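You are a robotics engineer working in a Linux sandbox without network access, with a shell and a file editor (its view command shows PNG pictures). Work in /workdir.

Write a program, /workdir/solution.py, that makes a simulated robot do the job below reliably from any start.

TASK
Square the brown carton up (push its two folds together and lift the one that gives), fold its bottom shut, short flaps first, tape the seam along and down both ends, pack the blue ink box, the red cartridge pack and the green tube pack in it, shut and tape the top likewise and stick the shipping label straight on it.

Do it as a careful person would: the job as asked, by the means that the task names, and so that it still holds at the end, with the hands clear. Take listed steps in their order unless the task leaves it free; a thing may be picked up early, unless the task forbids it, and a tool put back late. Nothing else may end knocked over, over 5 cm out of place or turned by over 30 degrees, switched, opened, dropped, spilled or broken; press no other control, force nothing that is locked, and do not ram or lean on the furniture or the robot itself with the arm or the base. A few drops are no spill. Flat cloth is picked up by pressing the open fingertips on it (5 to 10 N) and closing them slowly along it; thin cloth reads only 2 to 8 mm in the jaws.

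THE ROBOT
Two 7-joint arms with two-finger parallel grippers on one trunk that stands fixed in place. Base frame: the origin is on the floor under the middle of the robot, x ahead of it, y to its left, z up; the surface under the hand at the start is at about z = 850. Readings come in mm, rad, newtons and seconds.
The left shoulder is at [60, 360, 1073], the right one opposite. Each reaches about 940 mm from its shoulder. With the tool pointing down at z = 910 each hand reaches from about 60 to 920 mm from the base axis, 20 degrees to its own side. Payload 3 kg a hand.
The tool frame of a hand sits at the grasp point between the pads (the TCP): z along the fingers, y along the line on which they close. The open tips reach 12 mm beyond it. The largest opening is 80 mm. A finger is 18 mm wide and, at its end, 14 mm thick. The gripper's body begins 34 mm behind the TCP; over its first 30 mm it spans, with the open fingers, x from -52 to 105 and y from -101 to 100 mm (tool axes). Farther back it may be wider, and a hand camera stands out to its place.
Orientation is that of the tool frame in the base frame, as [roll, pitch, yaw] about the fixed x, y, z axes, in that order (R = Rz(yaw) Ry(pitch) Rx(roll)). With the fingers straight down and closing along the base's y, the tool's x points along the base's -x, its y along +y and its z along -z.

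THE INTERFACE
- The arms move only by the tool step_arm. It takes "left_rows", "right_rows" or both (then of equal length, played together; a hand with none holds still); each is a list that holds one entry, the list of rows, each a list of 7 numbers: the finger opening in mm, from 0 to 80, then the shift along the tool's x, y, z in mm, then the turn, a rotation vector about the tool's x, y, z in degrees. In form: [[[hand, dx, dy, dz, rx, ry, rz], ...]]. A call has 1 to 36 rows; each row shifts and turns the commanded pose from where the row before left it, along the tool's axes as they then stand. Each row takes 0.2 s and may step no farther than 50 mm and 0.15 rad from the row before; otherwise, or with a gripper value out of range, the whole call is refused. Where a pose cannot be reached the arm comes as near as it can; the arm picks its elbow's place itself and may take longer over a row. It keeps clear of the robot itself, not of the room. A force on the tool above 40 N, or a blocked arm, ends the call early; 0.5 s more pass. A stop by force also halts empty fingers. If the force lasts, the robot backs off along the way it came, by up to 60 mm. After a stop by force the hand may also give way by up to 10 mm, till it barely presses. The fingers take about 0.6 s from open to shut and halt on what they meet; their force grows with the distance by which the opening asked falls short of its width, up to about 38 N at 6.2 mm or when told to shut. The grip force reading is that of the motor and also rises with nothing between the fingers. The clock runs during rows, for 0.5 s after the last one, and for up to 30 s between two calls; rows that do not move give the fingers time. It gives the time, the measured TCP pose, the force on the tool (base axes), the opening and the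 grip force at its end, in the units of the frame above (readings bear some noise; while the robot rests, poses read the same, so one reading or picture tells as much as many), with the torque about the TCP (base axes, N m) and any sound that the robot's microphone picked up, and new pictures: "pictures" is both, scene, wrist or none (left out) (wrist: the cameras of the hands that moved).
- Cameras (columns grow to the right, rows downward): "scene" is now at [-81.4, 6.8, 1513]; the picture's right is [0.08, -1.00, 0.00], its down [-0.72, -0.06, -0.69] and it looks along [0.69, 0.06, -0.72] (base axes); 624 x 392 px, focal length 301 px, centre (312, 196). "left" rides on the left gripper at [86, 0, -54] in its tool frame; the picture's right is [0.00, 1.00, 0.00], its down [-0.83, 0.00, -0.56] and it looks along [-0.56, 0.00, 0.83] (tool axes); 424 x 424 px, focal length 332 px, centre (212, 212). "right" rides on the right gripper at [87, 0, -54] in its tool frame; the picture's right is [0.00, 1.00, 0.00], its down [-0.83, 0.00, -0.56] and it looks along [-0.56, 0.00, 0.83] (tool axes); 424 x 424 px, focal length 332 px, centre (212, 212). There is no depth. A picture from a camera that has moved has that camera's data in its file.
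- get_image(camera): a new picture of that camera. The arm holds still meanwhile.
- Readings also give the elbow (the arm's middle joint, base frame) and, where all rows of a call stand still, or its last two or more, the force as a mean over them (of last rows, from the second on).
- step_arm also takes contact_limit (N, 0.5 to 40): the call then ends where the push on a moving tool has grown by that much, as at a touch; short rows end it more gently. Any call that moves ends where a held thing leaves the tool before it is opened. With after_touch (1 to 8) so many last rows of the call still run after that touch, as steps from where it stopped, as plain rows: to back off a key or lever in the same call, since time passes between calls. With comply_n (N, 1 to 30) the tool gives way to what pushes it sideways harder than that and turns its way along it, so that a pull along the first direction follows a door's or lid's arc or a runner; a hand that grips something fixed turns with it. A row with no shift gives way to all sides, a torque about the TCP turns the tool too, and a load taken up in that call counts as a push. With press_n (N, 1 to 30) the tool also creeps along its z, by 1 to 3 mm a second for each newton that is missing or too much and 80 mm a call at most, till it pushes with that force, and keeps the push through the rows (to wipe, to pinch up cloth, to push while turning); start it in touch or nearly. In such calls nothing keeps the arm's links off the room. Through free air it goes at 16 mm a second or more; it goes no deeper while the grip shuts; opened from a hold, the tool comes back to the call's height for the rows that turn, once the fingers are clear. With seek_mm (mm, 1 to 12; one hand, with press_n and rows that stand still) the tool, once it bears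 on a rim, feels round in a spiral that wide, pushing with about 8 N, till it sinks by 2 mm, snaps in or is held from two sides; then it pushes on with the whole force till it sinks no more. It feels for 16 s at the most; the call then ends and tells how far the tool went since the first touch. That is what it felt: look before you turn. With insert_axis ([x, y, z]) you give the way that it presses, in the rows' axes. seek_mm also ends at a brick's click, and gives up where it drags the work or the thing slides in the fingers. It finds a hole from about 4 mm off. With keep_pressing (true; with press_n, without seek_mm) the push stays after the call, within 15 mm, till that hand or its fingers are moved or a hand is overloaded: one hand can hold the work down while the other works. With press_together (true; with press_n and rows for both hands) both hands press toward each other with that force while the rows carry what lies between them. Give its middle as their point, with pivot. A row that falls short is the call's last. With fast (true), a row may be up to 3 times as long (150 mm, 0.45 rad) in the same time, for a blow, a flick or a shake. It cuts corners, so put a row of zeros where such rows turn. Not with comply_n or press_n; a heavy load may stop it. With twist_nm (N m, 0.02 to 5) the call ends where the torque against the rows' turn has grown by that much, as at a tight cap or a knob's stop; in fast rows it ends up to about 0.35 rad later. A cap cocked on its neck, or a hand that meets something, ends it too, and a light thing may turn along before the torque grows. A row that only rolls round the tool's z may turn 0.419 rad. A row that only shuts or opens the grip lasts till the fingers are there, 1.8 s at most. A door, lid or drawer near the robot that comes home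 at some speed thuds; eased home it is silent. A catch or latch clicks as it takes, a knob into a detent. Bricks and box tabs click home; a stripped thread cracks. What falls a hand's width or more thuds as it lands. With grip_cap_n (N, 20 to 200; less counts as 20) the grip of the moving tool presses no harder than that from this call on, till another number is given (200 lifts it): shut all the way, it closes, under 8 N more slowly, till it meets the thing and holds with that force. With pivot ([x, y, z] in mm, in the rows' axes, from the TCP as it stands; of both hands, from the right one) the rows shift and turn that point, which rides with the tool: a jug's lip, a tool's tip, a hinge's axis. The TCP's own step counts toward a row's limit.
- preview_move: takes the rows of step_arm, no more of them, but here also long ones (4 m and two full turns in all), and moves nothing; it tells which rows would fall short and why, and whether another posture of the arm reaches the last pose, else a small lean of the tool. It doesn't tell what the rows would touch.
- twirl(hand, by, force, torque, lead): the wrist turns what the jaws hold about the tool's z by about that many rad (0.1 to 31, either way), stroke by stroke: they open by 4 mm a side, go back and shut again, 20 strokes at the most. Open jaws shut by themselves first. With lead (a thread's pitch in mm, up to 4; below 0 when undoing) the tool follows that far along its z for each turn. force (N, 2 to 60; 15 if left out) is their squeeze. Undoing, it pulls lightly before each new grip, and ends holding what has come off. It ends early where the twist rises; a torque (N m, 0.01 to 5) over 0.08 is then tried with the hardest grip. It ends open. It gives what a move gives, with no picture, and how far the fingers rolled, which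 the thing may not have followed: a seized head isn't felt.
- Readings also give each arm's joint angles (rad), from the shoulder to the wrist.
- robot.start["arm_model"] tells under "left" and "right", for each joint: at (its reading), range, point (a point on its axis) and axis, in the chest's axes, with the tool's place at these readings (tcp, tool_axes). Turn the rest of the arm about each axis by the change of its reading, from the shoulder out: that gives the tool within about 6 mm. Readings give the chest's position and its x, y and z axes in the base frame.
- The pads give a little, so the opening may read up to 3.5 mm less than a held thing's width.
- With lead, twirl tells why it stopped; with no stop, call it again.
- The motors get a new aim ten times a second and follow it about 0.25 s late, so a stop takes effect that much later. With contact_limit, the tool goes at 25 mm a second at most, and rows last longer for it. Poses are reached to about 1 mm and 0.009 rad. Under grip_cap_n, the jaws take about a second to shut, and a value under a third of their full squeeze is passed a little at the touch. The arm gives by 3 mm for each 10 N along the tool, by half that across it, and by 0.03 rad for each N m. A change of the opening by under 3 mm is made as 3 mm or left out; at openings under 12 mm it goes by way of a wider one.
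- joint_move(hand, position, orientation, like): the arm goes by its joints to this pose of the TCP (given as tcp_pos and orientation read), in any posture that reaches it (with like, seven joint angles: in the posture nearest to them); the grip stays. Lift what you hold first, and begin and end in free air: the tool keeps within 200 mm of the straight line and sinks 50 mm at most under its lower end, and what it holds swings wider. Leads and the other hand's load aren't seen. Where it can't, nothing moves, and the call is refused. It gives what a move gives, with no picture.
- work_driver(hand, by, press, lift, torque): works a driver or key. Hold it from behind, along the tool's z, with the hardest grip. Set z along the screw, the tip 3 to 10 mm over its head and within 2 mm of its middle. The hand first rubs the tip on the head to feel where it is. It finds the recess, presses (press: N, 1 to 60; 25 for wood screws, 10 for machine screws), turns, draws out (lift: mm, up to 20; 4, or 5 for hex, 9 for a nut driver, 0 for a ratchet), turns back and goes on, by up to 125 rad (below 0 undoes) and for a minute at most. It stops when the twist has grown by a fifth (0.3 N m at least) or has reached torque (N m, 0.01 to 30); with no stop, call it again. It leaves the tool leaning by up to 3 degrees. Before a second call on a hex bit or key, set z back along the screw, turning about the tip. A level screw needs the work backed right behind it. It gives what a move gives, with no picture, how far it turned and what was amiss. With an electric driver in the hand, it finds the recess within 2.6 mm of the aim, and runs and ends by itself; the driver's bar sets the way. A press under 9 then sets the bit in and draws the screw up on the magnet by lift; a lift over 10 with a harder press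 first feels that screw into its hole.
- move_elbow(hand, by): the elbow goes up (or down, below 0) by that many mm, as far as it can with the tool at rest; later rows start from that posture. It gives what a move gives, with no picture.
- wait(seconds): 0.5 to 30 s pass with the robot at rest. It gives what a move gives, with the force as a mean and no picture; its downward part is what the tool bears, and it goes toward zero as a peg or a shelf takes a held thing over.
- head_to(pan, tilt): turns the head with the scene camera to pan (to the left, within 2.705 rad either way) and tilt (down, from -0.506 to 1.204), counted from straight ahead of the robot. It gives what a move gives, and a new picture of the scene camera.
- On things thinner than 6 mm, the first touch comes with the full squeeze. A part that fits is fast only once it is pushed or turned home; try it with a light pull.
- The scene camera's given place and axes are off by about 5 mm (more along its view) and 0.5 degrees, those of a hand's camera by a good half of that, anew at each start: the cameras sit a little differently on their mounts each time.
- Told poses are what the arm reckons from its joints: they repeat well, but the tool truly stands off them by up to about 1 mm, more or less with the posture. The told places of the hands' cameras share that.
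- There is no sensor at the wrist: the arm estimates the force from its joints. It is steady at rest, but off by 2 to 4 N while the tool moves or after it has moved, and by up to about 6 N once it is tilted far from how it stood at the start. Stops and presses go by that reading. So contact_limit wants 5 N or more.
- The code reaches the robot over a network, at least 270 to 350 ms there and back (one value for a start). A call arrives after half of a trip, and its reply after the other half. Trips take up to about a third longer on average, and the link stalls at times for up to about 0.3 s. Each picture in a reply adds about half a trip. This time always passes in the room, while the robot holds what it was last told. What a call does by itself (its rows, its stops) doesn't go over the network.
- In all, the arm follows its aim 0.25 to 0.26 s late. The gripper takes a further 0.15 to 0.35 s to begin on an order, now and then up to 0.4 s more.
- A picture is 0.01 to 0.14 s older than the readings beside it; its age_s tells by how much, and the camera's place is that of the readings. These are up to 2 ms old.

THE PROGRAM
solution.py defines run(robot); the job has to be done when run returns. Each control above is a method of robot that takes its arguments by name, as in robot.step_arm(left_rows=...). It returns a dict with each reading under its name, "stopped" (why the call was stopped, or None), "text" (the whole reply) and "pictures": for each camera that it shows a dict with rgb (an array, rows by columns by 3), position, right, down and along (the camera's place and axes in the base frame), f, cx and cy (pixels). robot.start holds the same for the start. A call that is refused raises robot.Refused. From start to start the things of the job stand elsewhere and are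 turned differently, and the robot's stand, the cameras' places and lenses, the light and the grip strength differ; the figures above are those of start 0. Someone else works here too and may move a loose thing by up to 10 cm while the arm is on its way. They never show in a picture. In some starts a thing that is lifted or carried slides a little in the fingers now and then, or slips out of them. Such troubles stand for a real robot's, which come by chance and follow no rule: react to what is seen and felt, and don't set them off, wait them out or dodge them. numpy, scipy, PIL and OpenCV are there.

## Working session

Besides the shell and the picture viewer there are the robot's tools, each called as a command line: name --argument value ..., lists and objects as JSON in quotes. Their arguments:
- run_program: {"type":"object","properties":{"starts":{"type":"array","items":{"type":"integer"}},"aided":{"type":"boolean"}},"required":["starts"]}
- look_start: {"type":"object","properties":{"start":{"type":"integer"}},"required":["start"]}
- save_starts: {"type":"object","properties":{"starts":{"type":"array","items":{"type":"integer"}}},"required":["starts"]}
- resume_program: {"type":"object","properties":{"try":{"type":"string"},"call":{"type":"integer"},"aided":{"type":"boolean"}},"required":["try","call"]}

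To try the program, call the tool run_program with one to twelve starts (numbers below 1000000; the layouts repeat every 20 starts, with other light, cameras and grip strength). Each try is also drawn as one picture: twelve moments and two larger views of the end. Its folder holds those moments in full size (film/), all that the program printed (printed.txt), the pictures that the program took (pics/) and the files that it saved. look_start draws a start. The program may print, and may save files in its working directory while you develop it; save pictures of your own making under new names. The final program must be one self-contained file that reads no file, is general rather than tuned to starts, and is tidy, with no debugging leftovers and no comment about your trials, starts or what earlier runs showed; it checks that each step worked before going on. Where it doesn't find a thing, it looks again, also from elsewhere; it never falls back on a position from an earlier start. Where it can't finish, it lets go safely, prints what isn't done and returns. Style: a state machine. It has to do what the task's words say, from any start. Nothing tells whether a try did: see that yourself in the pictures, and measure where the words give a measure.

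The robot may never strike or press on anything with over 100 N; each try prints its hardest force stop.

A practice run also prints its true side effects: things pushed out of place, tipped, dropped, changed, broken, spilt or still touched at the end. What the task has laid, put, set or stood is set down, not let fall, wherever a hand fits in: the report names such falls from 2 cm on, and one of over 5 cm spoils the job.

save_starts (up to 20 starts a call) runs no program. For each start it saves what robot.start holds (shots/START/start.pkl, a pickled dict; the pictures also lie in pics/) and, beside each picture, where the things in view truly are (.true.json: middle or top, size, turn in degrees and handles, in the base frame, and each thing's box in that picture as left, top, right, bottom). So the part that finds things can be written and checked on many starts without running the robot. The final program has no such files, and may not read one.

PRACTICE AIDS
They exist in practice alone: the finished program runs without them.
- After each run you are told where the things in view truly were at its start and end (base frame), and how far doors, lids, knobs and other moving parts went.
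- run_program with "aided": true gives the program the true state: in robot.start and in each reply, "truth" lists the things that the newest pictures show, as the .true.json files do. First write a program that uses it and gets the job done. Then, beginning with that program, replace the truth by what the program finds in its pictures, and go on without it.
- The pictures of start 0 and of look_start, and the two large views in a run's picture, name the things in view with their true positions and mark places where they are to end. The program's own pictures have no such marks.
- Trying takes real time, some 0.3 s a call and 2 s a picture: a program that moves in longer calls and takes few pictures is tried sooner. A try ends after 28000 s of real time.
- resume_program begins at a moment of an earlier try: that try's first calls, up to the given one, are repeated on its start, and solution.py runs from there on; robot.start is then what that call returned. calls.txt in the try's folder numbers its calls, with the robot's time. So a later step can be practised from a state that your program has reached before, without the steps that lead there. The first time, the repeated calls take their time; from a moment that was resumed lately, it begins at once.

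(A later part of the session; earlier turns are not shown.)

```bash
cd /workdir && cat dev/p_job.py
```

```text
# --------------------------------------------------------------------------- the job

SETBACKS_BORNE = 6    # in any one part of the job


class Job:
    """A state machine: each state is a method that does one step, checks it and names the next state."""

    def __init__(self, robot):
        self.arms = Arms(robot)
        self.cameras = Cameras(self.arms)
        self.bench = Bench()
        self.rim = RIM_BOTTOM
        self.unpacked = list(PACKS)
        self.taped = False
        self.grip = self.gun_home = self.gun_rest = self.pack_rest = self.pinch = self.at_carton = None
        self.retry, self.setbacks = self.look_around, 0
        self.undone = ["square the carton up", "shut and tape its bottom", *(f"pack the {name}" for name in PACKS),
                       "shut and tape its top", "stick the label on"]

    # ---- looking

    def survey(self, *needed):
        """Find the things on the table with the arms out of the way; turn the head for what is missing."""
        self.arms.park()
        missing = set(self.bench.things)
        for pan, tilt in ((0.0, 0.8), (0.4, 0.85), (-0.4, 0.85), (0.0, 0.6)):
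            self.arms.call("head_to", pan=pan, tilt=tilt)
            view = self.cameras.look("scene")
            if self.bench.table is None:
                self.bench.table = view.table()
            for name in sorted(missing):
                pose = view.find(self.bench.things[name].shape, self.bench.things[name].yaws)
                if pose is not None:
                    x, y, yaw = spot(pose)
                    self.bench.where[name] = on_table(x, y, wrap(yaw, 180) if name == CARTON else yaw)
                    missing.remove(name)
            if not missing & set(needed):
                return
        raise Trouble("not found: " + ", ".join(sorted(missing & set(needed))))

    def sight(self, name, stance, least=0.6, forms=()):
        """Measure a thing's pose with the hand cameras, from a stance that follows it if it has moved.

        Of several forms that it may have, the one that fits best is kept.
        """
        forms = forms or [self.bench.things[name]]
        for back in (0, 0, 20, 40):
            guess = self.bench.where[name]
            self.arms.travel({hand: [leaned(hand, guess @ pose @ at(back, 0, -back), pose[2, 3] - 40)]
                              for hand, pose in stance.items()}, 80)
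            views = [self.cameras.look(hand) for hand in stance]
            fits = [(form, [(view, fit([view], form.shape, guess)) for view in views]) for form in forms]
            form, seen = max(fits, key=lambda f: sum(view.score(f[0].shape, pose) for view, pose in f[1]))
            self.matches = [view.match(form.shape, pose) for view, pose in seen]    # DBG
            if min(view.match(form.shape, pose) for view, pose in seen) < least:
                self.survey(name)
                continue
            pose = blend(seen[0][1], seen[-1][1], 0.5)
            self.bench.things[name], self.bench.where[name] = form, pose
            if close(pose, guess, 30, 15):
                return pose
        raise Trouble(f"the {name} does not show clearly")

    def sight_lying_carton(self):
        return self.sight(CARTON, hands_looking(190, 150, 4, -15), forms=LYING_CARTONS)

    def sight_carton(self, *forms, hands=HANDS):
        yaw = spot(self.bench.where[CARTON])[2]
        stance = hands_looking(200, self.rim + 175, 10)
        return self.sight(CARTON, {hand: rz(np.clip(yaw, -20, 20) - yaw) @ stance[hand] for hand in hands}, forms=forms)

    # ---- squaring up

    def look_around(self):
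        self.survey(*THINGS)
        return self.make_room

    def make_room(self):
        """Slide the flat carton under the fingertips till both folds are free."""
        for _ in range(3):
            start = self.sight_lying_carton()
            goal = place_for_squaring(self.bench)
            if close(start, goal, 1, 1) or self.bench.things[CARTON] is not LYING_CARTONS[0]:
                break

            def resting(height):
                return hands_looking(105, height + 12, 0)

            self.arms.travel(paths(start, [resting(120), resting(22)]), 16)
            self.arms.move(paths(start, [resting(5.5)]), 2)
            self.arms.move(paths(goal, [resting(5.5)]), 8, settle=1)
            self.arms.move(paths(goal, [resting(20), resting(60)]), 10)
        return self.square_up

    def square_up(self):
        """Push the folds together, lift the upper one, stand the tube up and bend it past square."""
        flat = self.sight_lying_carton()
        ajar = self.bench.things[CARTON].angle
        stand = place_for_standing(self.bench)

        def play(keys, count):
            keys = [key for pair in zip(keys, keys[1:]) for key in steps(*pair, count)]
            self.arms.move({hand: [blend(flat, stand, share) @ hands_at_folds(lift, max(angle, ajar), *rest)[hand]
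                                   for share, lift, angle, *rest in keys] for hand in HANDS}, settle=1)

        self.arms.travel(paths(flat, [hands_at_folds(lift, ajar, squeeze=-8) for lift in (110, 55)]), 16)
        self.arms.move(paths(flat, [hands_at_folds(0, ajar, squeeze=-7)]), 5, contact_limit=15)
        self.arms.move(paths(flat, [hands_at_folds(0, ajar)]), 3)
        play(OPENING_KEYS, 5)
        view = self.cameras.look(RIGHT)
        log('   NOTE opened', [int(view.score(form.shape, flat) / 1000) for form in LYING_CARTONS])    # DBG
        if max(LYING_CARTONS, key=lambda form: view.score(form.shape, flat)).angle < 20:
            raise Trouble("the fold has not come up")
        play(STANDING_KEYS, 10)
        self.arms.move({hand: [at(0, 20 * SIDE[hand], 170) @ self.arms.aim[hand]] for hand in HANDS})
        self.bench.things[CARTON] = carton_thing(RIM_BOTTOM)
        self.bench.where[CARTON] = stand @ STOOD_UP
        return self.done(self.set_for_taping)

    def set_for_taping(self):
        """Lift the carton between both hands to where it can be shut and taped."""
        start = self.sight_carton()
        goal = place_for_taping(self.bench, self.rim)
        if not close(start, goal, 1, 1):
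            self.arms.travel(paths(start, [hands_at_flanks(self.rim, 125, 155), hands_at_flanks(self.rim, 110)]), 80)
            self.arms.move(paths(start, [hands_at_flanks(self.rim, 90), hands_at_flanks(self.rim, 76)]), 4)
            self.arms.move({hand: [blend(start, goal, share) @ hands_at_flanks(self.rim, 76, 3)[hand]
                                   for share in np.linspace(0, 1, 14)] for hand in HANDS}, 15)
            self.arms.move(paths(goal, [hands_at_flanks(self.rim, 76), hands_at_flanks(self.rim, 90)]), 4)
            self.arms.move(paths(goal, [hands_at_flanks(self.rim, 130, 155)]))
            self.bench.where[CARTON] = goal
        return self.fold_short_flaps

    # ---- shutting and taping

    def creases(self):
        return self.bench.where[CARTON] @ at(z=self.rim)

    def work(self, stances, step=40.0, **options):
        self.arms.move(paths(self.creases(), stances), step, **options)

    def fold_short_flaps(self):
        """Fold both short flaps in; the left hand stays on them.

        The fingers stroke down each flap as it folds, which keeps the light carton from sliding away.
        """
        self.arms.park()
        self.sight_carton()
        self.arms.travel(paths(self.creases(), [{**at_far_flap(128, 124, 12), **at_near_flap(138, 104)}]))
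        self.work([{**at_far_flap(128, 72, 12), **at_near_flap(138, 72)}], 15)
        self.work([{**at_far_flap(*on_flap(END, np.interp(share, (0, 0.4, 1), (72, 60, 66)), 90 * share), 12 - 12 * share),
                    **at_near_flap(*on_flap(END, max(58, 72 - 40 * share), min(112 * share, 93), 5 - 3.4 * share))}
                   for share in np.linspace(0, 1, 18)], 7)
        self.work([at_near_flap(65, 19), at_near_flap(135, 49), at_near_flap(135, 74, -170)])
        return self.fold_long_flaps

    def fold_long_flaps(self):
        """Fold the right long flap and then the left one; the left hand stays on the seam."""
        for hand in (RIGHT, LEFT):
            self.arms.rise([hand], TABLE + self.rim + 120, 25)
            self.work([at_long_flap(hand, 130, 110), at_long_flap(hand, 125, 75)], opening=80)
            self.work([at_long_flap(hand, *on_flap(FLANK, np.interp(angle, (-12, 57), (72, 50)), angle))
                       for angle in range(-18, 91, 6)] + [at_long_flap(hand, 26.6, -1)], 7)
            self.retry = self.inspect_seam
        self.work([at_long_flap(LEFT, 28, 15), at_long_flap(LEFT, 60, 70), astride_seam(45, 85)], 25, opening=50)
        self.work([astride_seam(42, 50)] + [astride_seam(*on_flap(FLANK, 52, angle)) for angle in steps(42, 90, 8)]
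                  + [astride_seam(25, -1), astride_seam(25, -3.5)], 7)
        self.work([at_long_flap(RIGHT, 26.6, 15), at_long_flap(RIGHT, 70, 50)], 20)
        self.sight(CARTON, {RIGHT: hands_looking(220, self.rim + 110, 15, 20)[RIGHT]}, 0.5, [carton_thing(self.rim, 90, 90)])
        raised_edge = block((-20, 100), (25,), (22, 40))
        if self.cameras.latest[RIGHT].share("card", [raised_edge], self.creases()) > 0.5:
            raise Trouble("the long flaps are not down")
        return self.take_gun

    def grasp_gun(self, grip):
        self.grip = grip
        handle = leaned(RIGHT, self.bench.where[GUN] @ grip)
        self.arms.move({RIGHT: [handle @ at(z=-36)]}, opening=50)
        self.arms.feel(RIGHT, handle, 3)
        self.arms.grip(RIGHT, 0, grip_cap_n=200)
        if not self.holds_gun():
            raise Trouble("the tape gun's handle is not in the fingers")

    def slide_gun(self, place):
        self.grasp_gun(SHALLOW_GRIP)
        self.arms.move({RIGHT: [leaned(RIGHT, place @ self.grip)]}, 5, settle=1)
        self.arms.grip(RIGHT, 50)
        self.bench.where[GUN] = place
        return self.sight(GUN, ABOVE_GUN)

    def pick_gun(self):
        """Take the gun well down its handle; where the hand cannot get at that, slide the gun aside first."""
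        self.arms.park([RIGHT])
        home = gun = self.sight(GUN, ABOVE_GUN)
        place = place_for_gun(self.bench, home)
        if not close(place, home, 1, 1):
            gun = self.slide_gun(place)
        self.grasp_gun(DEEP_GRIP)
        if self.gun_rest is None:
            self.gun_home, self.gun_rest = home, gun
        self.arms.move({RIGHT: [drawn_in(RIGHT, at(z=height) @ gun @ self.grip) for height in (4, 12, 26, 45, 100)]}, 25)

    def holds_gun(self):
        return self.grip is not None and 17 < self.arms.gap(RIGHT) < 36

    def gauge_droop(self, doubt):
        """See whether the gun has turned in the fingers; allow for that if it moves the roller beyond doubt."""
        rear, front = placed(inv(self.arms.pose(RIGHT)), self.cameras.look(RIGHT).bar(22))
        slope = (front[2] - rear[2]) / (rear[0] - front[0])
        grip = (at(self.grip[0, 3], 0, GUN_GRIP[2]) @ DOWN @ ry(0.3 - bearing((1, slope)))
                @ at(z=-9.6 - rear[2] - slope * rear[0]))
        log('   NOTE gun', self.arms.reading['right_gripper_force'], gun_truth(), placed(inv(grip), ROLLER) - placed(inv(self.grip), ROLLER))    # DBG
        if np.linalg.norm(placed(inv(grip), ROLLER) - placed(inv(self.grip), ROLLER)) > doubt:
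            self.grip = grip

    def gauge_slide(self):
        """Allow for how far the hanging gun has slid down, seen by the edge of the plate that mirrors its roll."""
        view, gun = self.cameras.latest[RIGHT], self.arms.pose(RIGHT) @ inv(self.grip)
        mirrored = np.array([view.share("tape", [block((57, 62), (28, 35), (3,))], gun @ at(shift)) for shift in range(-11, 25)])
        slid = np.argmax(mirrored[5:] - mirrored[:-5]) - 6
        log('   NOTE slid', slid, (mirrored[5:] - mirrored[:-5]).max().round(2))    # DBG
        if abs(slid) > 3:
            self.grip = at(-slid) @ self.grip

    def take_gun(self):
        self.pick_gun()
        self.work([GUN_LEVEL], 30, settle=2)
        self.gauge_droop(6)
        self.work([{RIGHT: gun_at(10, 45, 0, -220) @ self.grip}], 30, settle=2)
        self.gauge_droop(12)
        self.gauge_slide()
        if not close(self.grip, DEEP_GRIP, 16, 9):
            raise Trouble("the tape gun has slid in the fingers")
        if self.arms.aim[LEFT][2, 3] > TABLE + self.rim + 30:
            raise Trouble("the seam is no longer held")
        return self.tape

    def roll(self, keys, step=5.0):
        """Take the roller through places, each given as along, height and tilt."""
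        way = [key for a, b in zip(keys, keys[1:]) for key in steps(a, b, 1 + int(abs(a[2] - b[2]) // 4))]
        self.work([{RIGHT: gun_at(*key) @ self.grip} for key in [keys[0]] + way], step, settle=1)
        if self.arms.gap(RIGHT) > 25:
            raise Trouble("the tape gun has caught on something")

    def bear(self, *tries):
        """Try ways of pressing the roller on, each harder than the last, till the tape is heard to run."""
        rips = self.arms.heard.count("rip")
        for keys in tries:
            self.roll(keys, 30)
            if self.arms.heard.count("rip") > rips:
                self.borne += f'{np.array(keys[-1][:2])}'    # DBG
                return keys[-1]
        raise Trouble("the tape does not take hold")

    def dab(self, clear, height, tilt):
        """Press the tape onto an end wall; briskly, since the handle slowly gives way in the fingers."""
        self.roll([(clear, height + 5, tilt)], 8)
        return self.bear(*([(clear, height + 5, tilt)] * 2 + [(clear - np.sign(clear) * depth, height, tilt)]
                           for depth in (13, 19, 25, 30)))

    def tape(self):
        """Run the gun up the far end, along the seam and down the near end, and cut the tape off there."""
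        self.borne = ''    # DBG
        self.roll([(142, 40, 12)], 40)
        self.roll([(142, 40, 12), (138, -38, 20)], 25)
        self.dab(131, -44, 20)
        self.arms.heard = ""
        self.roll([(131, -38, 20)], 8)
        self.dab(131, -14, 20)
        self.roll([(129, -6, 20), (128, 16, 14), (112, 24, 10), (98, 21, 8)], 8)
        top = self.bear(*([(98, height, 8)] for height in np.arange(19.5, 4, -1.5)))[1] - 1.5
        self.roll([(98, top, 8), (10, top, 5)])
        self.arms.rise([LEFT], TABLE + self.rim + 40, 10)
        self.work([astride_seam(40, 50, -100), astride_seam(150, 60, -100), at_long_flap(LEFT, 100, 50, -10, 55),
                   at_long_flap(LEFT, 58, 15, -10, 55)], 25)
        self.work([at_long_flap(LEFT, 58, -4, -10, 55)], 3, opening=80)
        self.roll([(10, top, 5), (-40, top, -20), (-103, top - 2, -46), (-107, top + 8, -48), (-124, top + 8, -51),
                   (-135, 4, -54)])
        self.dab(-133, -17, -54)
        self.roll([(-133, -18, -54)], 8)
        near, low, _ = self.dab(-133, -44, -54)
        log('   NOTE heard', self.borne, self.arms.heard.count('rip'), self.arms.heard.count('snap'))    # DBG
        whole, self.arms.heard = "snap" not in self.arms.heard, ""
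        for tilt in range(-46, -33, 2):
            self.roll([(near, low, tilt)] * 2)
            if "snap" in self.arms.heard:
                self.taped = whole
                break
        log('   NOTE cut', tilt, self.arms.heard)    # DBG
        self.roll([(-145, low, tilt)])
        self.roll([(-145, low, tilt), (-150, 60, -15)], 25)
        return self.return_gun

    def lay_gun_down(self):
        rest = self.gun_rest @ self.grip
        self.arms.travel({RIGHT: [drawn_in(RIGHT, at(z=25) @ rest)]})
        self.arms.move({RIGHT: [rest]}, 4, settle=1)
        self.arms.grip(RIGHT, 50)
        self.bench.where[GUN], self.gun_rest = self.gun_rest, None
        if not close(self.bench.where[GUN] @ GUN_MIDDLE, self.gun_home @ GUN_MIDDLE, 22, 12):
            self.sight(GUN, ABOVE_GUN)
            self.slide_gun(self.gun_home)

    def return_gun(self):
        self.work([GUN_LEVEL], 30, settle=2)
        self.gauge_droop(6)
        self.lay_gun_down()
        self.arms.park()
        return self.inspect_seam

    def fetch_gun(self):
        """Bring the gun back to its place after it has slipped from the fingers."""
        self.grip = None
        self.sight_carton(*(carton_thing(self.rim, flaps, 90) for flaps in (51, 90)))
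        self.arms.park()
        views = [self.cameras.look("scene")]
        for pose in OVERLOOKS:
            self.arms.travel({RIGHT: [leaned(RIGHT, pose)]}, 80)
            views.append(self.cameras.look(RIGHT))
        roll = find_tumbled(views, TUMBLED_GUN, (TABLE, TABLE + self.rim))
        if roll is None:
            raise Trouble("the tape gun is not in sight")
        gun = roll @ inv(GUN_ROLL)
        self.bench.where[GUN] = lying = on_table(*spot(gun))
        log('   NOTE tumbled', SPY.n, placed(gun, (0, 0, 29)), gun[:3, 0], gun[:3, 2], SPY.truth.get('red tape gun', {}).get('handles'))    # DBG
        handle = leaned(RIGHT, lying @ SHALLOW_GRIP)
        if not close(gun, lying, 20, 20) or awkwardness(lying @ DEEP_GRIP) + self.bench.crowding(hand_points(handle), 0, GUN) > 100:
            self.right_gun(gun)
            return self.again(self.recover, "the tape gun had to be righted")
        self.pick_gun()
        self.lay_gun_down()
        self.arms.park()
        return self.retry

    def right_gun(self, gun):
        """Lift the gun by one end, so lightly that it swings down, and lay it hub up in the open."""
        end, grip = grip_on_tumbled_gun(self.bench, gun)
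        way = righting_gun(end)
        way = list(place_for_righting(self.bench, way) @ np.array(way))
        self.arms.travel({RIGHT: [grip @ at(z=-50)]})
        self.arms.feel(RIGHT, grip, 15)
        self.arms.grip(RIGHT, 0, grip_cap_n=20)
        if self.arms.gap(RIGHT) < 17:
            raise Trouble("the tape gun's end is not in the fingers")
        hanging = at(*grip[:3, 3]) @ at(z=310) @ lean(bearing(-grip[:, 0]), 0)
        aside = at(y=way[0][1, 3] - grip[1, 3]) @ hanging
        self.arms.move({RIGHT: [leaned(RIGHT, hanging), leaned(RIGHT, aside)]}, 15)
        snap('hang', 'scene')    # DBG
        self.arms.move({RIGHT: [drawn_in(RIGHT, pose) for pose in (halfway(RIGHT, aside, way[0]), *way[:2])]}, 25)
        snap('hang', 'scene')    # DBG
        self.arms.move({RIGHT: way[2:]}, 12, settle=1)
        snap('hang', 'scene')    # DBG
        self.arms.grip(RIGHT, 80)
        self.arms.move({RIGHT: [way[-1] @ at(z=-70)]}, 10)
        snap('hang', 'scene')    # DBG

    def inspect_seam(self):
        """The flaps must stay down by themselves, with tape all along the seam."""
        self.sight_carton(carton_thing(self.rim, 90, 90))
        covered = self.cameras.latest[RIGHT].share("tape", [block((-104, 104), (-10, 10), (HALF_BOARD,))], self.creases())
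        self.arms.travel(paths(self.bench.where[CARTON] @ rz(-50), [hands_looking(200, self.rim + 90, -5)]))    # DBG
        snap('ends', LEFT, RIGHT, 'scene')    # DBG
        self.arms.travel(paths(self.bench.where[CARTON], [hands_looking(200, self.rim + 175, 10)]))    # DBG
        taped, self.taped = self.taped, False
        if not taped or covered < 0.9:
            return self.again(self.fold_long_flaps, "the seam is not taped")
        return self.done(self.turn_over if self.rim == RIM_BOTTOM else self.peel_label)

    # ---- packing

    def turn_over(self):
        start = self.sight_carton()
        goal = place_for_packing(self.bench)

        def play(keys, count, step=40.0):
            keys = [key for pair in zip(keys, keys[1:]) for key in steps(*pair, count)]
            self.arms.move({hand: [blend(start, goal, key[0]) @ hands_turning(*key[1:])[hand] for key in keys]
                            for hand in HANDS}, step)

        self.arms.travel(paths(start, [hands_turning(115, 150, 0, 45), hands_turning(90, 0, 0, 45)]), 80)
        self.arms.move(paths(start, [hands_turning(74, 0, 0, 45)]), 3)
        play([(0, 74, 0, 0, 45), (0, 74, 117, 0, 60), (1, 74, 117, 60, 90), (1, 74, 117, 120, 90),
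              (1, 74, 117, 180, 112), (1, 74, 8, 180, 112)], 11)
        play([(1, 74, 8, 180, 112), (1, 74, -3, 180, 112), (1, 90, -3, 180, 112), (1, 120, 150, 180, 112)], 4)
        self.rim = RIM_TOP
        self.bench.things[CARTON], self.bench.where[CARTON] = carton_thing(RIM_TOP), goal
        self.retry = self.spread_flaps
        self.arms.park()
        return self.spread_flaps

    def spread_flaps(self):
        """Bend the long flaps outward, out of the packing hand's way."""
        self.sight_carton()
        self.work([within_long_flaps(90, 130), within_long_flaps(62, 100)])
        self.work([within_long_flaps(62, 60)]
                  + [within_long_flaps(*on_flap(FLANK, 60, -angle, -HALF_BOARD)) for angle in range(0, 73, 6)], 8)
        self.work([within_long_flaps(115, 50), within_long_flaps(115, 130)], 20)
        self.bench.things[CARTON] = SPREAD_CARTON
        self.sight_carton()
        self.arms.park()
        return self.take_pack

    def take_pack(self):
        self.retry = self.look_inside
        name = self.unpacked[0]
        _, width, height = PACKS[name]
        place = self.bench.where[name]
        aslant = rz(bearing(-(inv(place) @ on_pack(name, place))[:, 0])) @ at(-55, 0, 145) @ lean(0, 4)    # against glare
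        grip = on_pack(name, self.sight(name, {LEFT: aslant}, 0.1))
        opening = cheapest((width + 22, width + 14, width + 8), lambda gap: -gap,
                           lambda gap: self.bench.crowding(hand_points(grip, gap), 6, name))
        self.arms.travel({LEFT: [at(z=45) @ grip]}, opening)
        self.arms.feel(LEFT, grip, 7)
        self.arms.grip(LEFT, 0)
        if not height - 4 < self.arms.gap(LEFT) < width + 3:
            raise Trouble(f"the {name} is not in the fingers")
        self.pack_rest = self.arms.aim[LEFT]
        self.arms.move({LEFT: [drawn_in(LEFT, at(z=lift) @ self.pack_rest) for lift in (10, 30, 230)]})
        return self.stow_pack

    def stow_pack(self):
        """The blue box goes across the far end, the red pack in the middle and the green one on that."""
        name = self.unpacked[0]
        along, height, roll = {BLUE: (16, 56, 14), RED: (0, 42, 0), GREEN: (0, 66, 0)}[name]
        self.sight_carton(hands=[RIGHT])
        self.arms.park([RIGHT])
        self.arms.travel(paths(self.creases(), [in_carton(along, 260, roll)]))
        self.arms.feel(LEFT, self.creases() @ in_carton(along, height, roll)[LEFT], 95 - height)
        self.arms.grip(LEFT, self.arms.gap(LEFT) + 11)
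        self.pack_rest = None
        if name == BLUE:
            self.work([in_carton(along, 85, roll), in_carton(-along, 85, -roll)], 10)
            self.arms.grip(LEFT, 0)
            self.work([in_carton(-along, 48, -roll), in_carton(0, 45)], 6)
            for opening in (20, 35, 50, 65, 80):
                self.work([in_carton(0, 45)], opening=opening)
        self.work([in_carton(0, 260)], 15)
        return self.look_inside

    def look_inside(self):
        name = self.unpacked[0]
        self.arms.travel(paths(self.creases(), [in_carton(0, 260)]), 80)
        inside_of_carton = block((-END, END), (-FLANK, FLANK), (40,))
        if self.cameras.look(LEFT).share(THINGS[name].shape[0][0], [inside_of_carton], self.bench.where[CARTON]) < 0.04:
            return self.take_pack
        self.unpacked.pop(0)
        del self.bench.things[name], self.bench.where[name]
        return self.done(self.take_pack if self.unpacked else self.raise_flaps)

    def raise_flaps(self):
        """Bend the long flaps back till they stand nearly upright by themselves."""
        self.arms.park()
        self.sight_carton()
        self.work([outside_long_flaps(175, 110), outside_long_flaps(150, 38)])
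        self.work([outside_long_flaps(*on_flap(FLANK, 50, angle)) for angle in range(-51, -8, 6)], 7)
        self.work([outside_long_flaps(100, 60), outside_long_flaps(150, 120)], 20)
        self.bench.things[CARTON] = carton_thing(RIM_TOP, -9)
        return self.set_for_taping

    # ---- the label

    def peel_label(self):
        """Lift the label's free end with the lower finger, pinch it and peel the label off its feeder."""
        self.sight_carton()
        self.arms.park([LEFT])
        place = self.bench.where[LABEL]
        x, y, _ = spot(place)
        view = on_table(x, y, bearing((x - 60, y + 360))) @ at(z=205) @ DOWN
        label = self.sight(LABEL, {RIGHT: inv(place) @ view}, 0.5)
        self.pinch, at_feeder, self.at_carton = grip_on_label(self.arms, label, self.creases())
        log('  label grip', self.pinch, np.round(at_feeder, 2).tolist(), np.round(self.at_carton, 2).tolist())    # DBG

        def way(*keys):
            return [label @ peeling_label(*key, self.pinch) for key in keys]

        self.arms.rise([RIGHT], 1130)
        self.arms.swing(RIGHT, *way((-52, 160)), at_feeder)
        self.arms.travel({RIGHT: way((-52, 160), (-52, 100), (-52, 63))}, 40)
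        self.arms.move({RIGHT: way((-52, 63), (-19, 61), (-19, 75))}, 5, settle=2)
        self.arms.grip(RIGHT, 0)
        self.arms.move({RIGHT: way((-14, 96), (8, 140))}, 4)
        self.arms.move({RIGHT: way((8, 200))}, 10, settle=2)
        if not self.cameras.look(RIGHT).paper_in_pads():
            raise Trouble("the label is not in the fingers")
        self.retry = self.stick_label
        return self.stick_label

    def stick_label(self):
        """Set the hanging edge on the carton and lay the label down from it.

        The left hand pins it there while the right one draws its finger off the glue.
        """
        def way(*keys):
            return [{RIGHT: laying_label(*key, self.pinch)} for key in keys]

        self.arms.swing(RIGHT, self.creases() @ laying_label(65, 200, self.pinch), self.at_carton)
        self.retry = self.press_label
        self.arms.travel(paths(self.creases(), [at_long_flap(LEFT, 130, 70, 67, 55)]), 50)
        self.arms.travel(paths(self.creases(), way((65, 200), (60, 130))))
        self.work(way((59, 85)), 15)
        self.work(way(*((angle, 75) for angle in (59, 59, 59, 52, 45, 38, 30, 22, 15, 8, 2))), 4)
        self.work([at_long_flap(LEFT, -20, 20, 67, 55)], 20)
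        self.work([at_long_flap(LEFT, -20, -1.5, 67, 55)], 3, settle=3)
        laid, normal = laying_label(2, 75, self.pinch), np.array([sin(45), 0, cos(45)])
        self.work([{RIGHT: at(*8 * normal) @ laid}], 3, opening=16, settle=4)
        self.work([{RIGHT: at(*up * normal) @ laid @ at(z=-back)} for up, back in ((5, 12), (2, 30), (2, 60))], 3)
        self.work([at_long_flap(LEFT, -20, 20, 67, 55), at_long_flap(LEFT, 130, 70, 67, 55)], 15)
        self.arms.park()
        return self.press_label

    def press_label(self):
        """See that the label lies straight in its place, and press it on all along."""
        def way(along, *heights):
            return [{RIGHT: LABEL_PLACE @ at(along, 0, height + 12) @ DOWN} for height in heights]

        self.arms.travel(paths(self.creases(), way(0, 130)), 80)
        snap('label4', RIGHT)    # DBG
        if self.cameras.look(RIGHT).share("card", [block((-50, 50), (-33, 33), (0,))], self.creases() @ LABEL_PLACE) > 0.3:
            return self.again(self.peel_label, "the label is not in its place")
        for along in (38, 0, -38):
            self.work(way(along, 25), opening=24)
            self.work(way(along, 0, 0, 25), 4)
        self.arms.park()
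        return self.done(None)

    # ---- going on, trying again and giving up

    def done(self, state):
        """One part of the job is done; the next begins with that state."""
        self.undone.pop(0)
        self.retry, self.setbacks = state, 0
        return state

    def again(self, state, why):
        print(f"Could not yet {self.undone[0]}: {why}.")
        log('AGAIN', why)    # DBG
        self.setbacks += 1
        return state if self.setbacks <= SETBACKS_BORNE else self.give_up

    def let_go(self):
        """Put back what is in the fingers, and take both hands clear."""
        self.arms.call("wait", seconds=0.5)
        if self.gun_rest is not None and self.holds_gun():
            along = placed(inv(self.creases()) @ self.arms.aim[RIGHT] @ inv(self.grip), ROLLER)[0]
            self.arms.move({RIGHT: [drawn_in(RIGHT, at(np.sign(along) * 20, 0, 110) @ self.arms.aim[RIGHT])]}, 15)
            self.return_gun()
        if self.pack_rest is not None and self.arms.gap(LEFT) > 20:
            self.arms.rise([LEFT], 1110, 15)
            self.arms.travel({LEFT: [at(z=25) @ self.pack_rest]})
            self.arms.feel(LEFT, at(z=3) @ self.pack_rest, 25)
            self.arms.grip(LEFT, self.arms.gap(LEFT) + 10)
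        self.pack_rest = None
        self.arms.park()

    def recover(self):
        self.let_go()
        self.survey()
        if self.gun_rest is not None and self.setbacks == SETBACKS_BORNE:
            self.gun_rest = None
            self.undone.append("put the tape gun back")
        return self.retry if self.gun_rest is None else self.fetch_gun

    def give_up(self):
        try:
            self.let_go()
        except Trouble as trouble:
            print(f"Could not take the hands clear: {trouble}.")

    def run(self, state):
        while state:
            try:
                state = state()
            except Trouble as trouble:
                state = self.again(self.recover, trouble)
        print("Not done: " + ", ".join(self.undone) + "." if self.undone else "The job is done.")


def run(robot):
    job = Job(robot)
    job.run(job.look_around)
```

```bash
cd /workdir && cat dev/p_geo.py dev/p_arm.py
```

```text
"""Erect, tape, pack, seal and label a carton with two arms.

Lengths are in mm and angles in degrees.  Poses are 4 x 4 matrices in the base frame.
"""
import collections
import contextlib
import functools
import itertools

import cv2
import numpy as np
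from scipy.spatial.transform import Rotation

LEFT, RIGHT = HANDS = ("left", "right")
SIDE = {LEFT: 1, RIGHT: -1}
TABLE = 850.0


class Trouble(Exception):
    """A step did not go as it should."""


class OutOfReach(Trouble):
    """An arm has ended short of a pose."""


# --------------------------------------------------------------------------- geometry

inv = np.linalg.inv


def at(x=0.0, y=0.0, z=0.0):
    pose = np.eye(4)
    pose[:3, 3] = x, y, z
    return pose


def about(axis, angle):
    i, j = (axis + 1) % 3, (axis + 2) % 3
    pose = np.eye(4)
    pose[i, i] = pose[j, j] = cos(angle)
    pose[j, i], pose[i, j] = sin(angle), -sin(angle)
    return pose


def rx(angle):
    return about(0, angle)


def ry(angle):
    return about(1, angle)


def rz(angle):
    return about(2, angle)


def sin(angle):
    return np.sin(np.radians(angle))


def cos(angle):
    return np.cos(np.radians(angle))


def wrap(angle, period=360.0):
    return (angle + period / 2) % period - period / 2


def bearing(vector):
    return float(np.degrees(np.arctan2(vector[1], vector[0])))


def on_table(x, y, yaw):
    return at(x, y, TABLE) @ rz(yaw)


def raised(pose, height):
    return at(z=max(0.0, height - pose[2, 3])) @ pose


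def spot(pose):
    """The x, y and yaw of a pose."""
    return np.array([pose[0, 3], pose[1, 3], bearing(pose[:, 0])])


def placed(pose, points):
    return np.asarray(points, float) @ pose[:3, :3].T + pose[:3, 3]


def turn_between(a, b):
    """The rotation vector, in a's axes and in degrees, that turns a into b."""
    return np.degrees(Rotation.from_matrix(a[:3, :3].T @ b[:3, :3]).as_rotvec())


def apart(a, b):
    """The distance and the angle between two poses."""
    return np.linalg.norm(a[:3, 3] - b[:3, 3]), np.linalg.norm(turn_between(a, b))


def close(a, b, distance, angle):
    d, t = apart(a, b)
    return d <= distance and t <= angle


def blend(a, b, share):
    pose = at(*(a[:3, 3] + share * (b[:3, 3] - a[:3, 3])))
    pose[:3, :3] = a[:3, :3] @ Rotation.from_rotvec(np.radians(share * turn_between(a, b))).as_matrix()
    return pose


def steps(start, end, count):
    """Evenly spaced values after start, up to and with end."""
    return list(np.linspace(start, end, count + 1)[1:])


def lean(heading, tilt):
    """Fingers tilted from straight down toward a heading, the camera behind them."""
    return rz(heading) @ ry(180 - tilt)


def block(xs, ys, zs):
    return np.array(list(itertools.product(xs, ys, zs)), float)


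def cloud(*spans):
    """Points 25 mm apart at most throughout a box."""
    return block(*(np.linspace(low, high, 2 + int(abs(high - low) // 25)) for low, high in spans))


def drum(x, y, radius, zs):
    return np.array([(x + radius * cos(a), y + radius * sin(a), z) for a in range(0, 360, 15) for z in zs])


def inside(polygon, point):
    """How far a point lies within the polygon, seen from above."""
    return cv2.pointPolygonTest(polygon, (float(point[0]), float(point[1])), True)


# --------------------------------------------------------------------------- arms

DOWN = lean(0, 0)
FRONT_EDGE, BACK_EDGE = at(-9, 0, -12), at(9, 0, -12)    # from an edge of the fingertips to the TCP
PARKED = {hand: at(420, 430 * SIDE[hand], 1200) @ DOWN for hand in HANDS}
ARM_LENGTH = 706.0
OVERHEAD = 1100.0    # a hand at this height passes over the carton
REST_JOINTS = [0.0, 0.0, 0.0, 2.0, 0.0, 1.3, 0.0]
HAND_BODY = np.vstack([cloud((-20, 20), (-102, 102), (-110, -34)), cloud((-52, -28), (-17, 17), (-80, -45)),
                       cloud((72, 105), (-15, 15), (-82, -50)), cloud((-44, 44), (-44, 44), (-250, -110))])


def hand_points(pose, opening=80.0):
    """Points all over a hand, for judging the room it needs."""
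    fingers = [cloud((-9, 9), (side * opening / 2, side * (opening / 2 + thickness)), depth)
               for side in (1, -1) for thickness, depth in ((14, (-8, 12)), (24, (-34, -24)))]
    return placed(pose, np.vstack([HAND_BODY] + fingers))


def to_wrist(hand, pose):
    """From the shoulder to the wrist."""
    return placed(pose, (0, 0, -207)) - (60, 360 * SIDE[hand], 1073)


def strain(hand, pose):
    """By how much a pose puts the wrist uncomfortably near to or far from the shoulder."""
    reach = np.linalg.norm(to_wrist(hand, pose))
    return max(0.0, 305 - reach, reach - 740)


def stretch(hand, pose):
    """How long the arm has to be for a pose; its last joint sits 88 mm to the side of the wrist."""
    arm = to_wrist(hand, pose) @ pose[:3, :3]
    return np.hypot(np.hypot(*arm[:2]) - 88, arm[2])


def drawn_in(hand, pose, most=ARM_LENGTH):
    """The pose, shifted level toward the shoulder as far as the arm needs."""
    while stretch(hand, pose) > most:
        pose = at(*-0.003 * to_wrist(hand, pose)[:2]) @ pose
    return pose


def leaned(hand, pose, pivot=0.0):
    """The pose, tilted toward the shoulder as far as the arm needs, about a point that far below it."""
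    hinge = at(*pose[:3, 3]) @ at(z=-pivot) @ rz(bearing(to_wrist(hand, pose)))
    poses = [hinge @ ry(-tilt) @ inv(hinge) @ pose for tilt in range(35)]
    return next((pose for pose in poses if stretch(hand, pose) <= ARM_LENGTH), poses[-1])


def twist(hand, pose):
    """How far the wrist of a hand that points down is turned from the middle of its range."""
    return wrap(bearing(-pose[:3, 0]) - bearing(to_wrist(hand, pose)) + 45 * SIDE[hand])


def halfway(hand, start, end):
    """A pose between two others, by way of which the wrist does not run into its stop."""
    middle = blend(start, end, 0.5)
    astray = abs(wrap(twist(hand, middle) - (twist(hand, start) + twist(hand, end)) / 2)) > 90
    if astray and max(start[2, 2], end[2, 2]) < -0.7:
        return at(*middle[:3, 3]) @ lean(bearing(middle[:3, 0]), 0)
    return middle


def cramp(hand, pose):
    """A folded arm cannot point its hand straight away from the shoulder: by how much it comes too near to that."""
    arm = to_wrist(hand, pose)
    return max(0.0, 30 - np.degrees(np.arccos(arm @ pose[:3, 2] / np.linalg.norm(arm))))


class Arms:
    """Moves the hands through lists of poses, and keeps the latest readings."""

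    def __init__(self, robot):
        self.robot = robot
        self.reading = robot.start
        self.aim = {hand: self.pose(hand) for hand in HANDS}
        self.opening = {hand: 80.0 for hand in HANDS}
        self.heard = ""

    def pose(self, hand):
        pose = at(*self.reading[hand + "_tcp_pos"])
        pose[:3, :3] = Rotation.from_euler("xyz", self.reading[hand + "_orientation"]).as_matrix()
        return pose

    def gap(self, hand):
        return self.reading[hand + "_finger_gap"]

    def call(self, control, **arguments):
        try:
            reply = getattr(self.robot, control)(**arguments)
        except self.robot.Refused as refusal:
            raise Trouble(f"{control} was refused: {refusal}") from refusal
        if "left_tcp_pos" in reply:
            self.reading = reply
        self.heard += " ".join(line for line in reply["text"].splitlines() if line.startswith("heard"))
        return reply

    def rows(self, paths, step, turn):
        poses = {hand: [self.aim[hand]] for hand in paths}
        for index in range(max(map(len, paths.values()))):
            legs = {hand: (poses[hand][-1], path[min(index, len(path) - 1)]) for hand, path in paths.items()}
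            count = max(1, int(np.ceil(np.max([np.divide(apart(*leg), (step, turn)) for leg in legs.values()]))))
            for hand, leg in legs.items():
                most = max(ARM_LENGTH, *(stretch(hand, pose) + 1 for pose in leg))
                poses[hand] += [drawn_in(hand, blend(*leg, share), most) for share in steps(0, 1, count)]
        return {hand: [[self.opening[hand], *map(float, (inv(a) @ b)[:3, 3]), *map(float, turn_between(a, b))]
                       for a, b in zip(way, way[1:])] for hand, way in poses.items()}

    def move(self, paths, step=40.0, opening=None, settle=0, **options):
        """Play a path for each given hand, in step with one another, at so many mm a row."""
        if opening is not None:
            self.opening.update({hand: float(np.clip(opening, 0, 80)) for hand in paths})
        rows = self.rows({hand: path + path[-1:] * settle for hand, path in paths.items()}, step, 8.0)
        for first in range(0, max(map(len, rows.values())), 36):
            reply = self.call("step_arm", **{hand + "_rows": [rows[hand][first:first + 36]] for hand in rows}, **options)
            if reply["stopped"] or "short by" in reply["text"]:
                self.aim.update({hand: self.pose(hand) for hand in paths})
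                raise Trouble(reply["stopped"]) if reply["stopped"] else OutOfReach("a pose is out of reach")
        self.aim.update({hand: path[-1] for hand, path in paths.items()})

    def travel(self, goals, opening=None):
        """Go up, across and down to the start of each path, then along it; allow for what a hand is off by."""
        ways = {}
        for hand, path in goals.items():
            start, end = self.aim[hand], path[0]
            height = max(end[2, 3], OVERHEAD if apart(start, end)[1] > 45 else min(start[2, 3], OVERHEAD))
            start, end = raised(start, height), raised(end, height)
            ways[hand] = [drawn_in(hand, pose) for pose in (start, halfway(hand, start, end), end)] + path
        self.move(ways, opening=opening, settle=2)
        for hand in goals:
            self.aim[hand] = at(*0.7 * (self.pose(hand) - self.aim[hand])[:3, 3].clip(-3, 3)) @ self.aim[hand]

    def feel(self, hand, pose, slack):
        """Go gently toward a pose; a touch within so many mm of it counts as being there."""
        try:
            self.move({hand: [pose]}, 5, settle=1, contact_limit=10)
        except Trouble:
            if not close(self.aim[hand], pose, slack, 5):
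                raise

    def grip(self, hand, opening, **options):
        self.move({hand: [self.aim[hand]]}, opening=opening, settle=1, **options)

    def rise(self, hands, height, step=40.0):
        """Go straight up to at least that height."""
        paths = {hand: [drawn_in(hand, raised(self.aim[hand], height))]
                 for hand in hands if self.aim[hand][2, 3] < height - 1}
        if paths:
            self.move(paths, step)

    def swing(self, hand, pose, joints=REST_JOINTS, splits=2):
        """Go by the joints to a pose in free air, in the posture nearest to the given one; if need be, in stages."""
        try:
            reply = self.call("joint_move", hand=hand, position=pose[:3, 3].tolist(), like=list(map(float, joints)),
                              orientation=Rotation.from_matrix(pose[:3, :3]).as_euler("xyz").tolist())
        except Trouble:
            if not splits:
                raise
            midway = (self.posture(hand, pose, joints)[0] + np.array(self.reading[hand + "_joint angles"])) / 2
            self.swing(hand, raised(self.linkage(hand, midway)[0], OVERHEAD), midway, splits - 1)
            self.swing(hand, pose, joints, splits - 1)
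            return
        self.aim[hand] = self.pose(hand)
        if reply["stopped"]:
            raise Trouble(reply["stopped"])

    def linkage(self, hand, joints):
        """For given joint angles, the hand's pose, a point on each joint's axis and each axis."""
        model = self.robot.start["arm_model"][hand]
        link, points, axes = at(*self.reading["chest position"]), [], []
        for point, axis, angle in zip(model["point"], model["axis"], np.subtract(joints, model["at"])):
            points.append(placed(link, point))
            axes.append(link[:3, :3] @ axis)
            hinge = at(*point)
            hinge[:3, :3] = cv2.Rodrigues(np.multiply(axis, angle))[0]
            link = link @ hinge @ at(*np.negative(point))
        tool = at(*model["tcp"])
        tool[:3, :3] = np.transpose(model["tool_axes"])
        return link @ tool, points, axes

    def posture(self, hand, pose, joints):
        """Joint angles near the given ones that reach the pose, and their least distance from a stop."""
        low, high = np.transpose(self.robot.start["arm_model"][hand]["range"])
        for _ in range(40):
            now, points, axes = self.linkage(hand, joints)
            miss = np.append((pose - now)[:3, 3] / 300, now[:3, :3] @ np.radians(turn_between(now, pose)))
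            room = np.minimum(joints - low, high - joints)
            if np.linalg.norm(miss) < 0.003:
                return joints, room.min()
            jacobian = np.vstack([np.cross(axes, now[:3, 3] - points).T / 300, np.transpose(axes)])
            ease = np.clip(room / 0.4, 0.05, 1.0)
            change = ease * (jacobian.T @ np.linalg.solve((jacobian * ease) @ jacobian.T + 0.001 * np.eye(6), miss))
            joints = np.clip(joints + change * min(1.0, 0.3 / np.abs(change).max()), low, high)
        return joints, -1.0

    def park(self, hands=HANDS):
        for hand in hands:
            with contextlib.suppress(OutOfReach):
                self.rise([hand], 1150)
        for hand in hands:
            if not close(self.aim[hand], PARKED[hand], 5, 2):
                self.swing(hand, PARKED[hand])


class Cameras:
    """Takes pictures, and learns each camera's colour cast and offset from them."""

    def __init__(self, arms):
        self.arms = arms
        self.casts = {camera: [] for camera in (*HANDS, "scene")}
        self.offsets = {camera: [] for camera in self.casts}
        self.latest = {}

    def look(self, camera):
        picture = self.arms.call("get_image", camera=camera)["pictures"][camera]
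        casts, offsets = self.casts[camera], self.offsets[camera]
        plain = View(picture)
        cast = plain.cast()
        offset = plain.offset() if camera in HANDS and self.arms.gap(camera) > 79.5 else None
        casts += [] if cast is None else [cast]
        offsets += [] if offset is None else [offset]
        self.latest[camera] = View(picture, np.median(casts or [(0, 0)], axis=0), np.median(offsets or [(0, 0, 0)], axis=0))
        return self.latest[camera]
```

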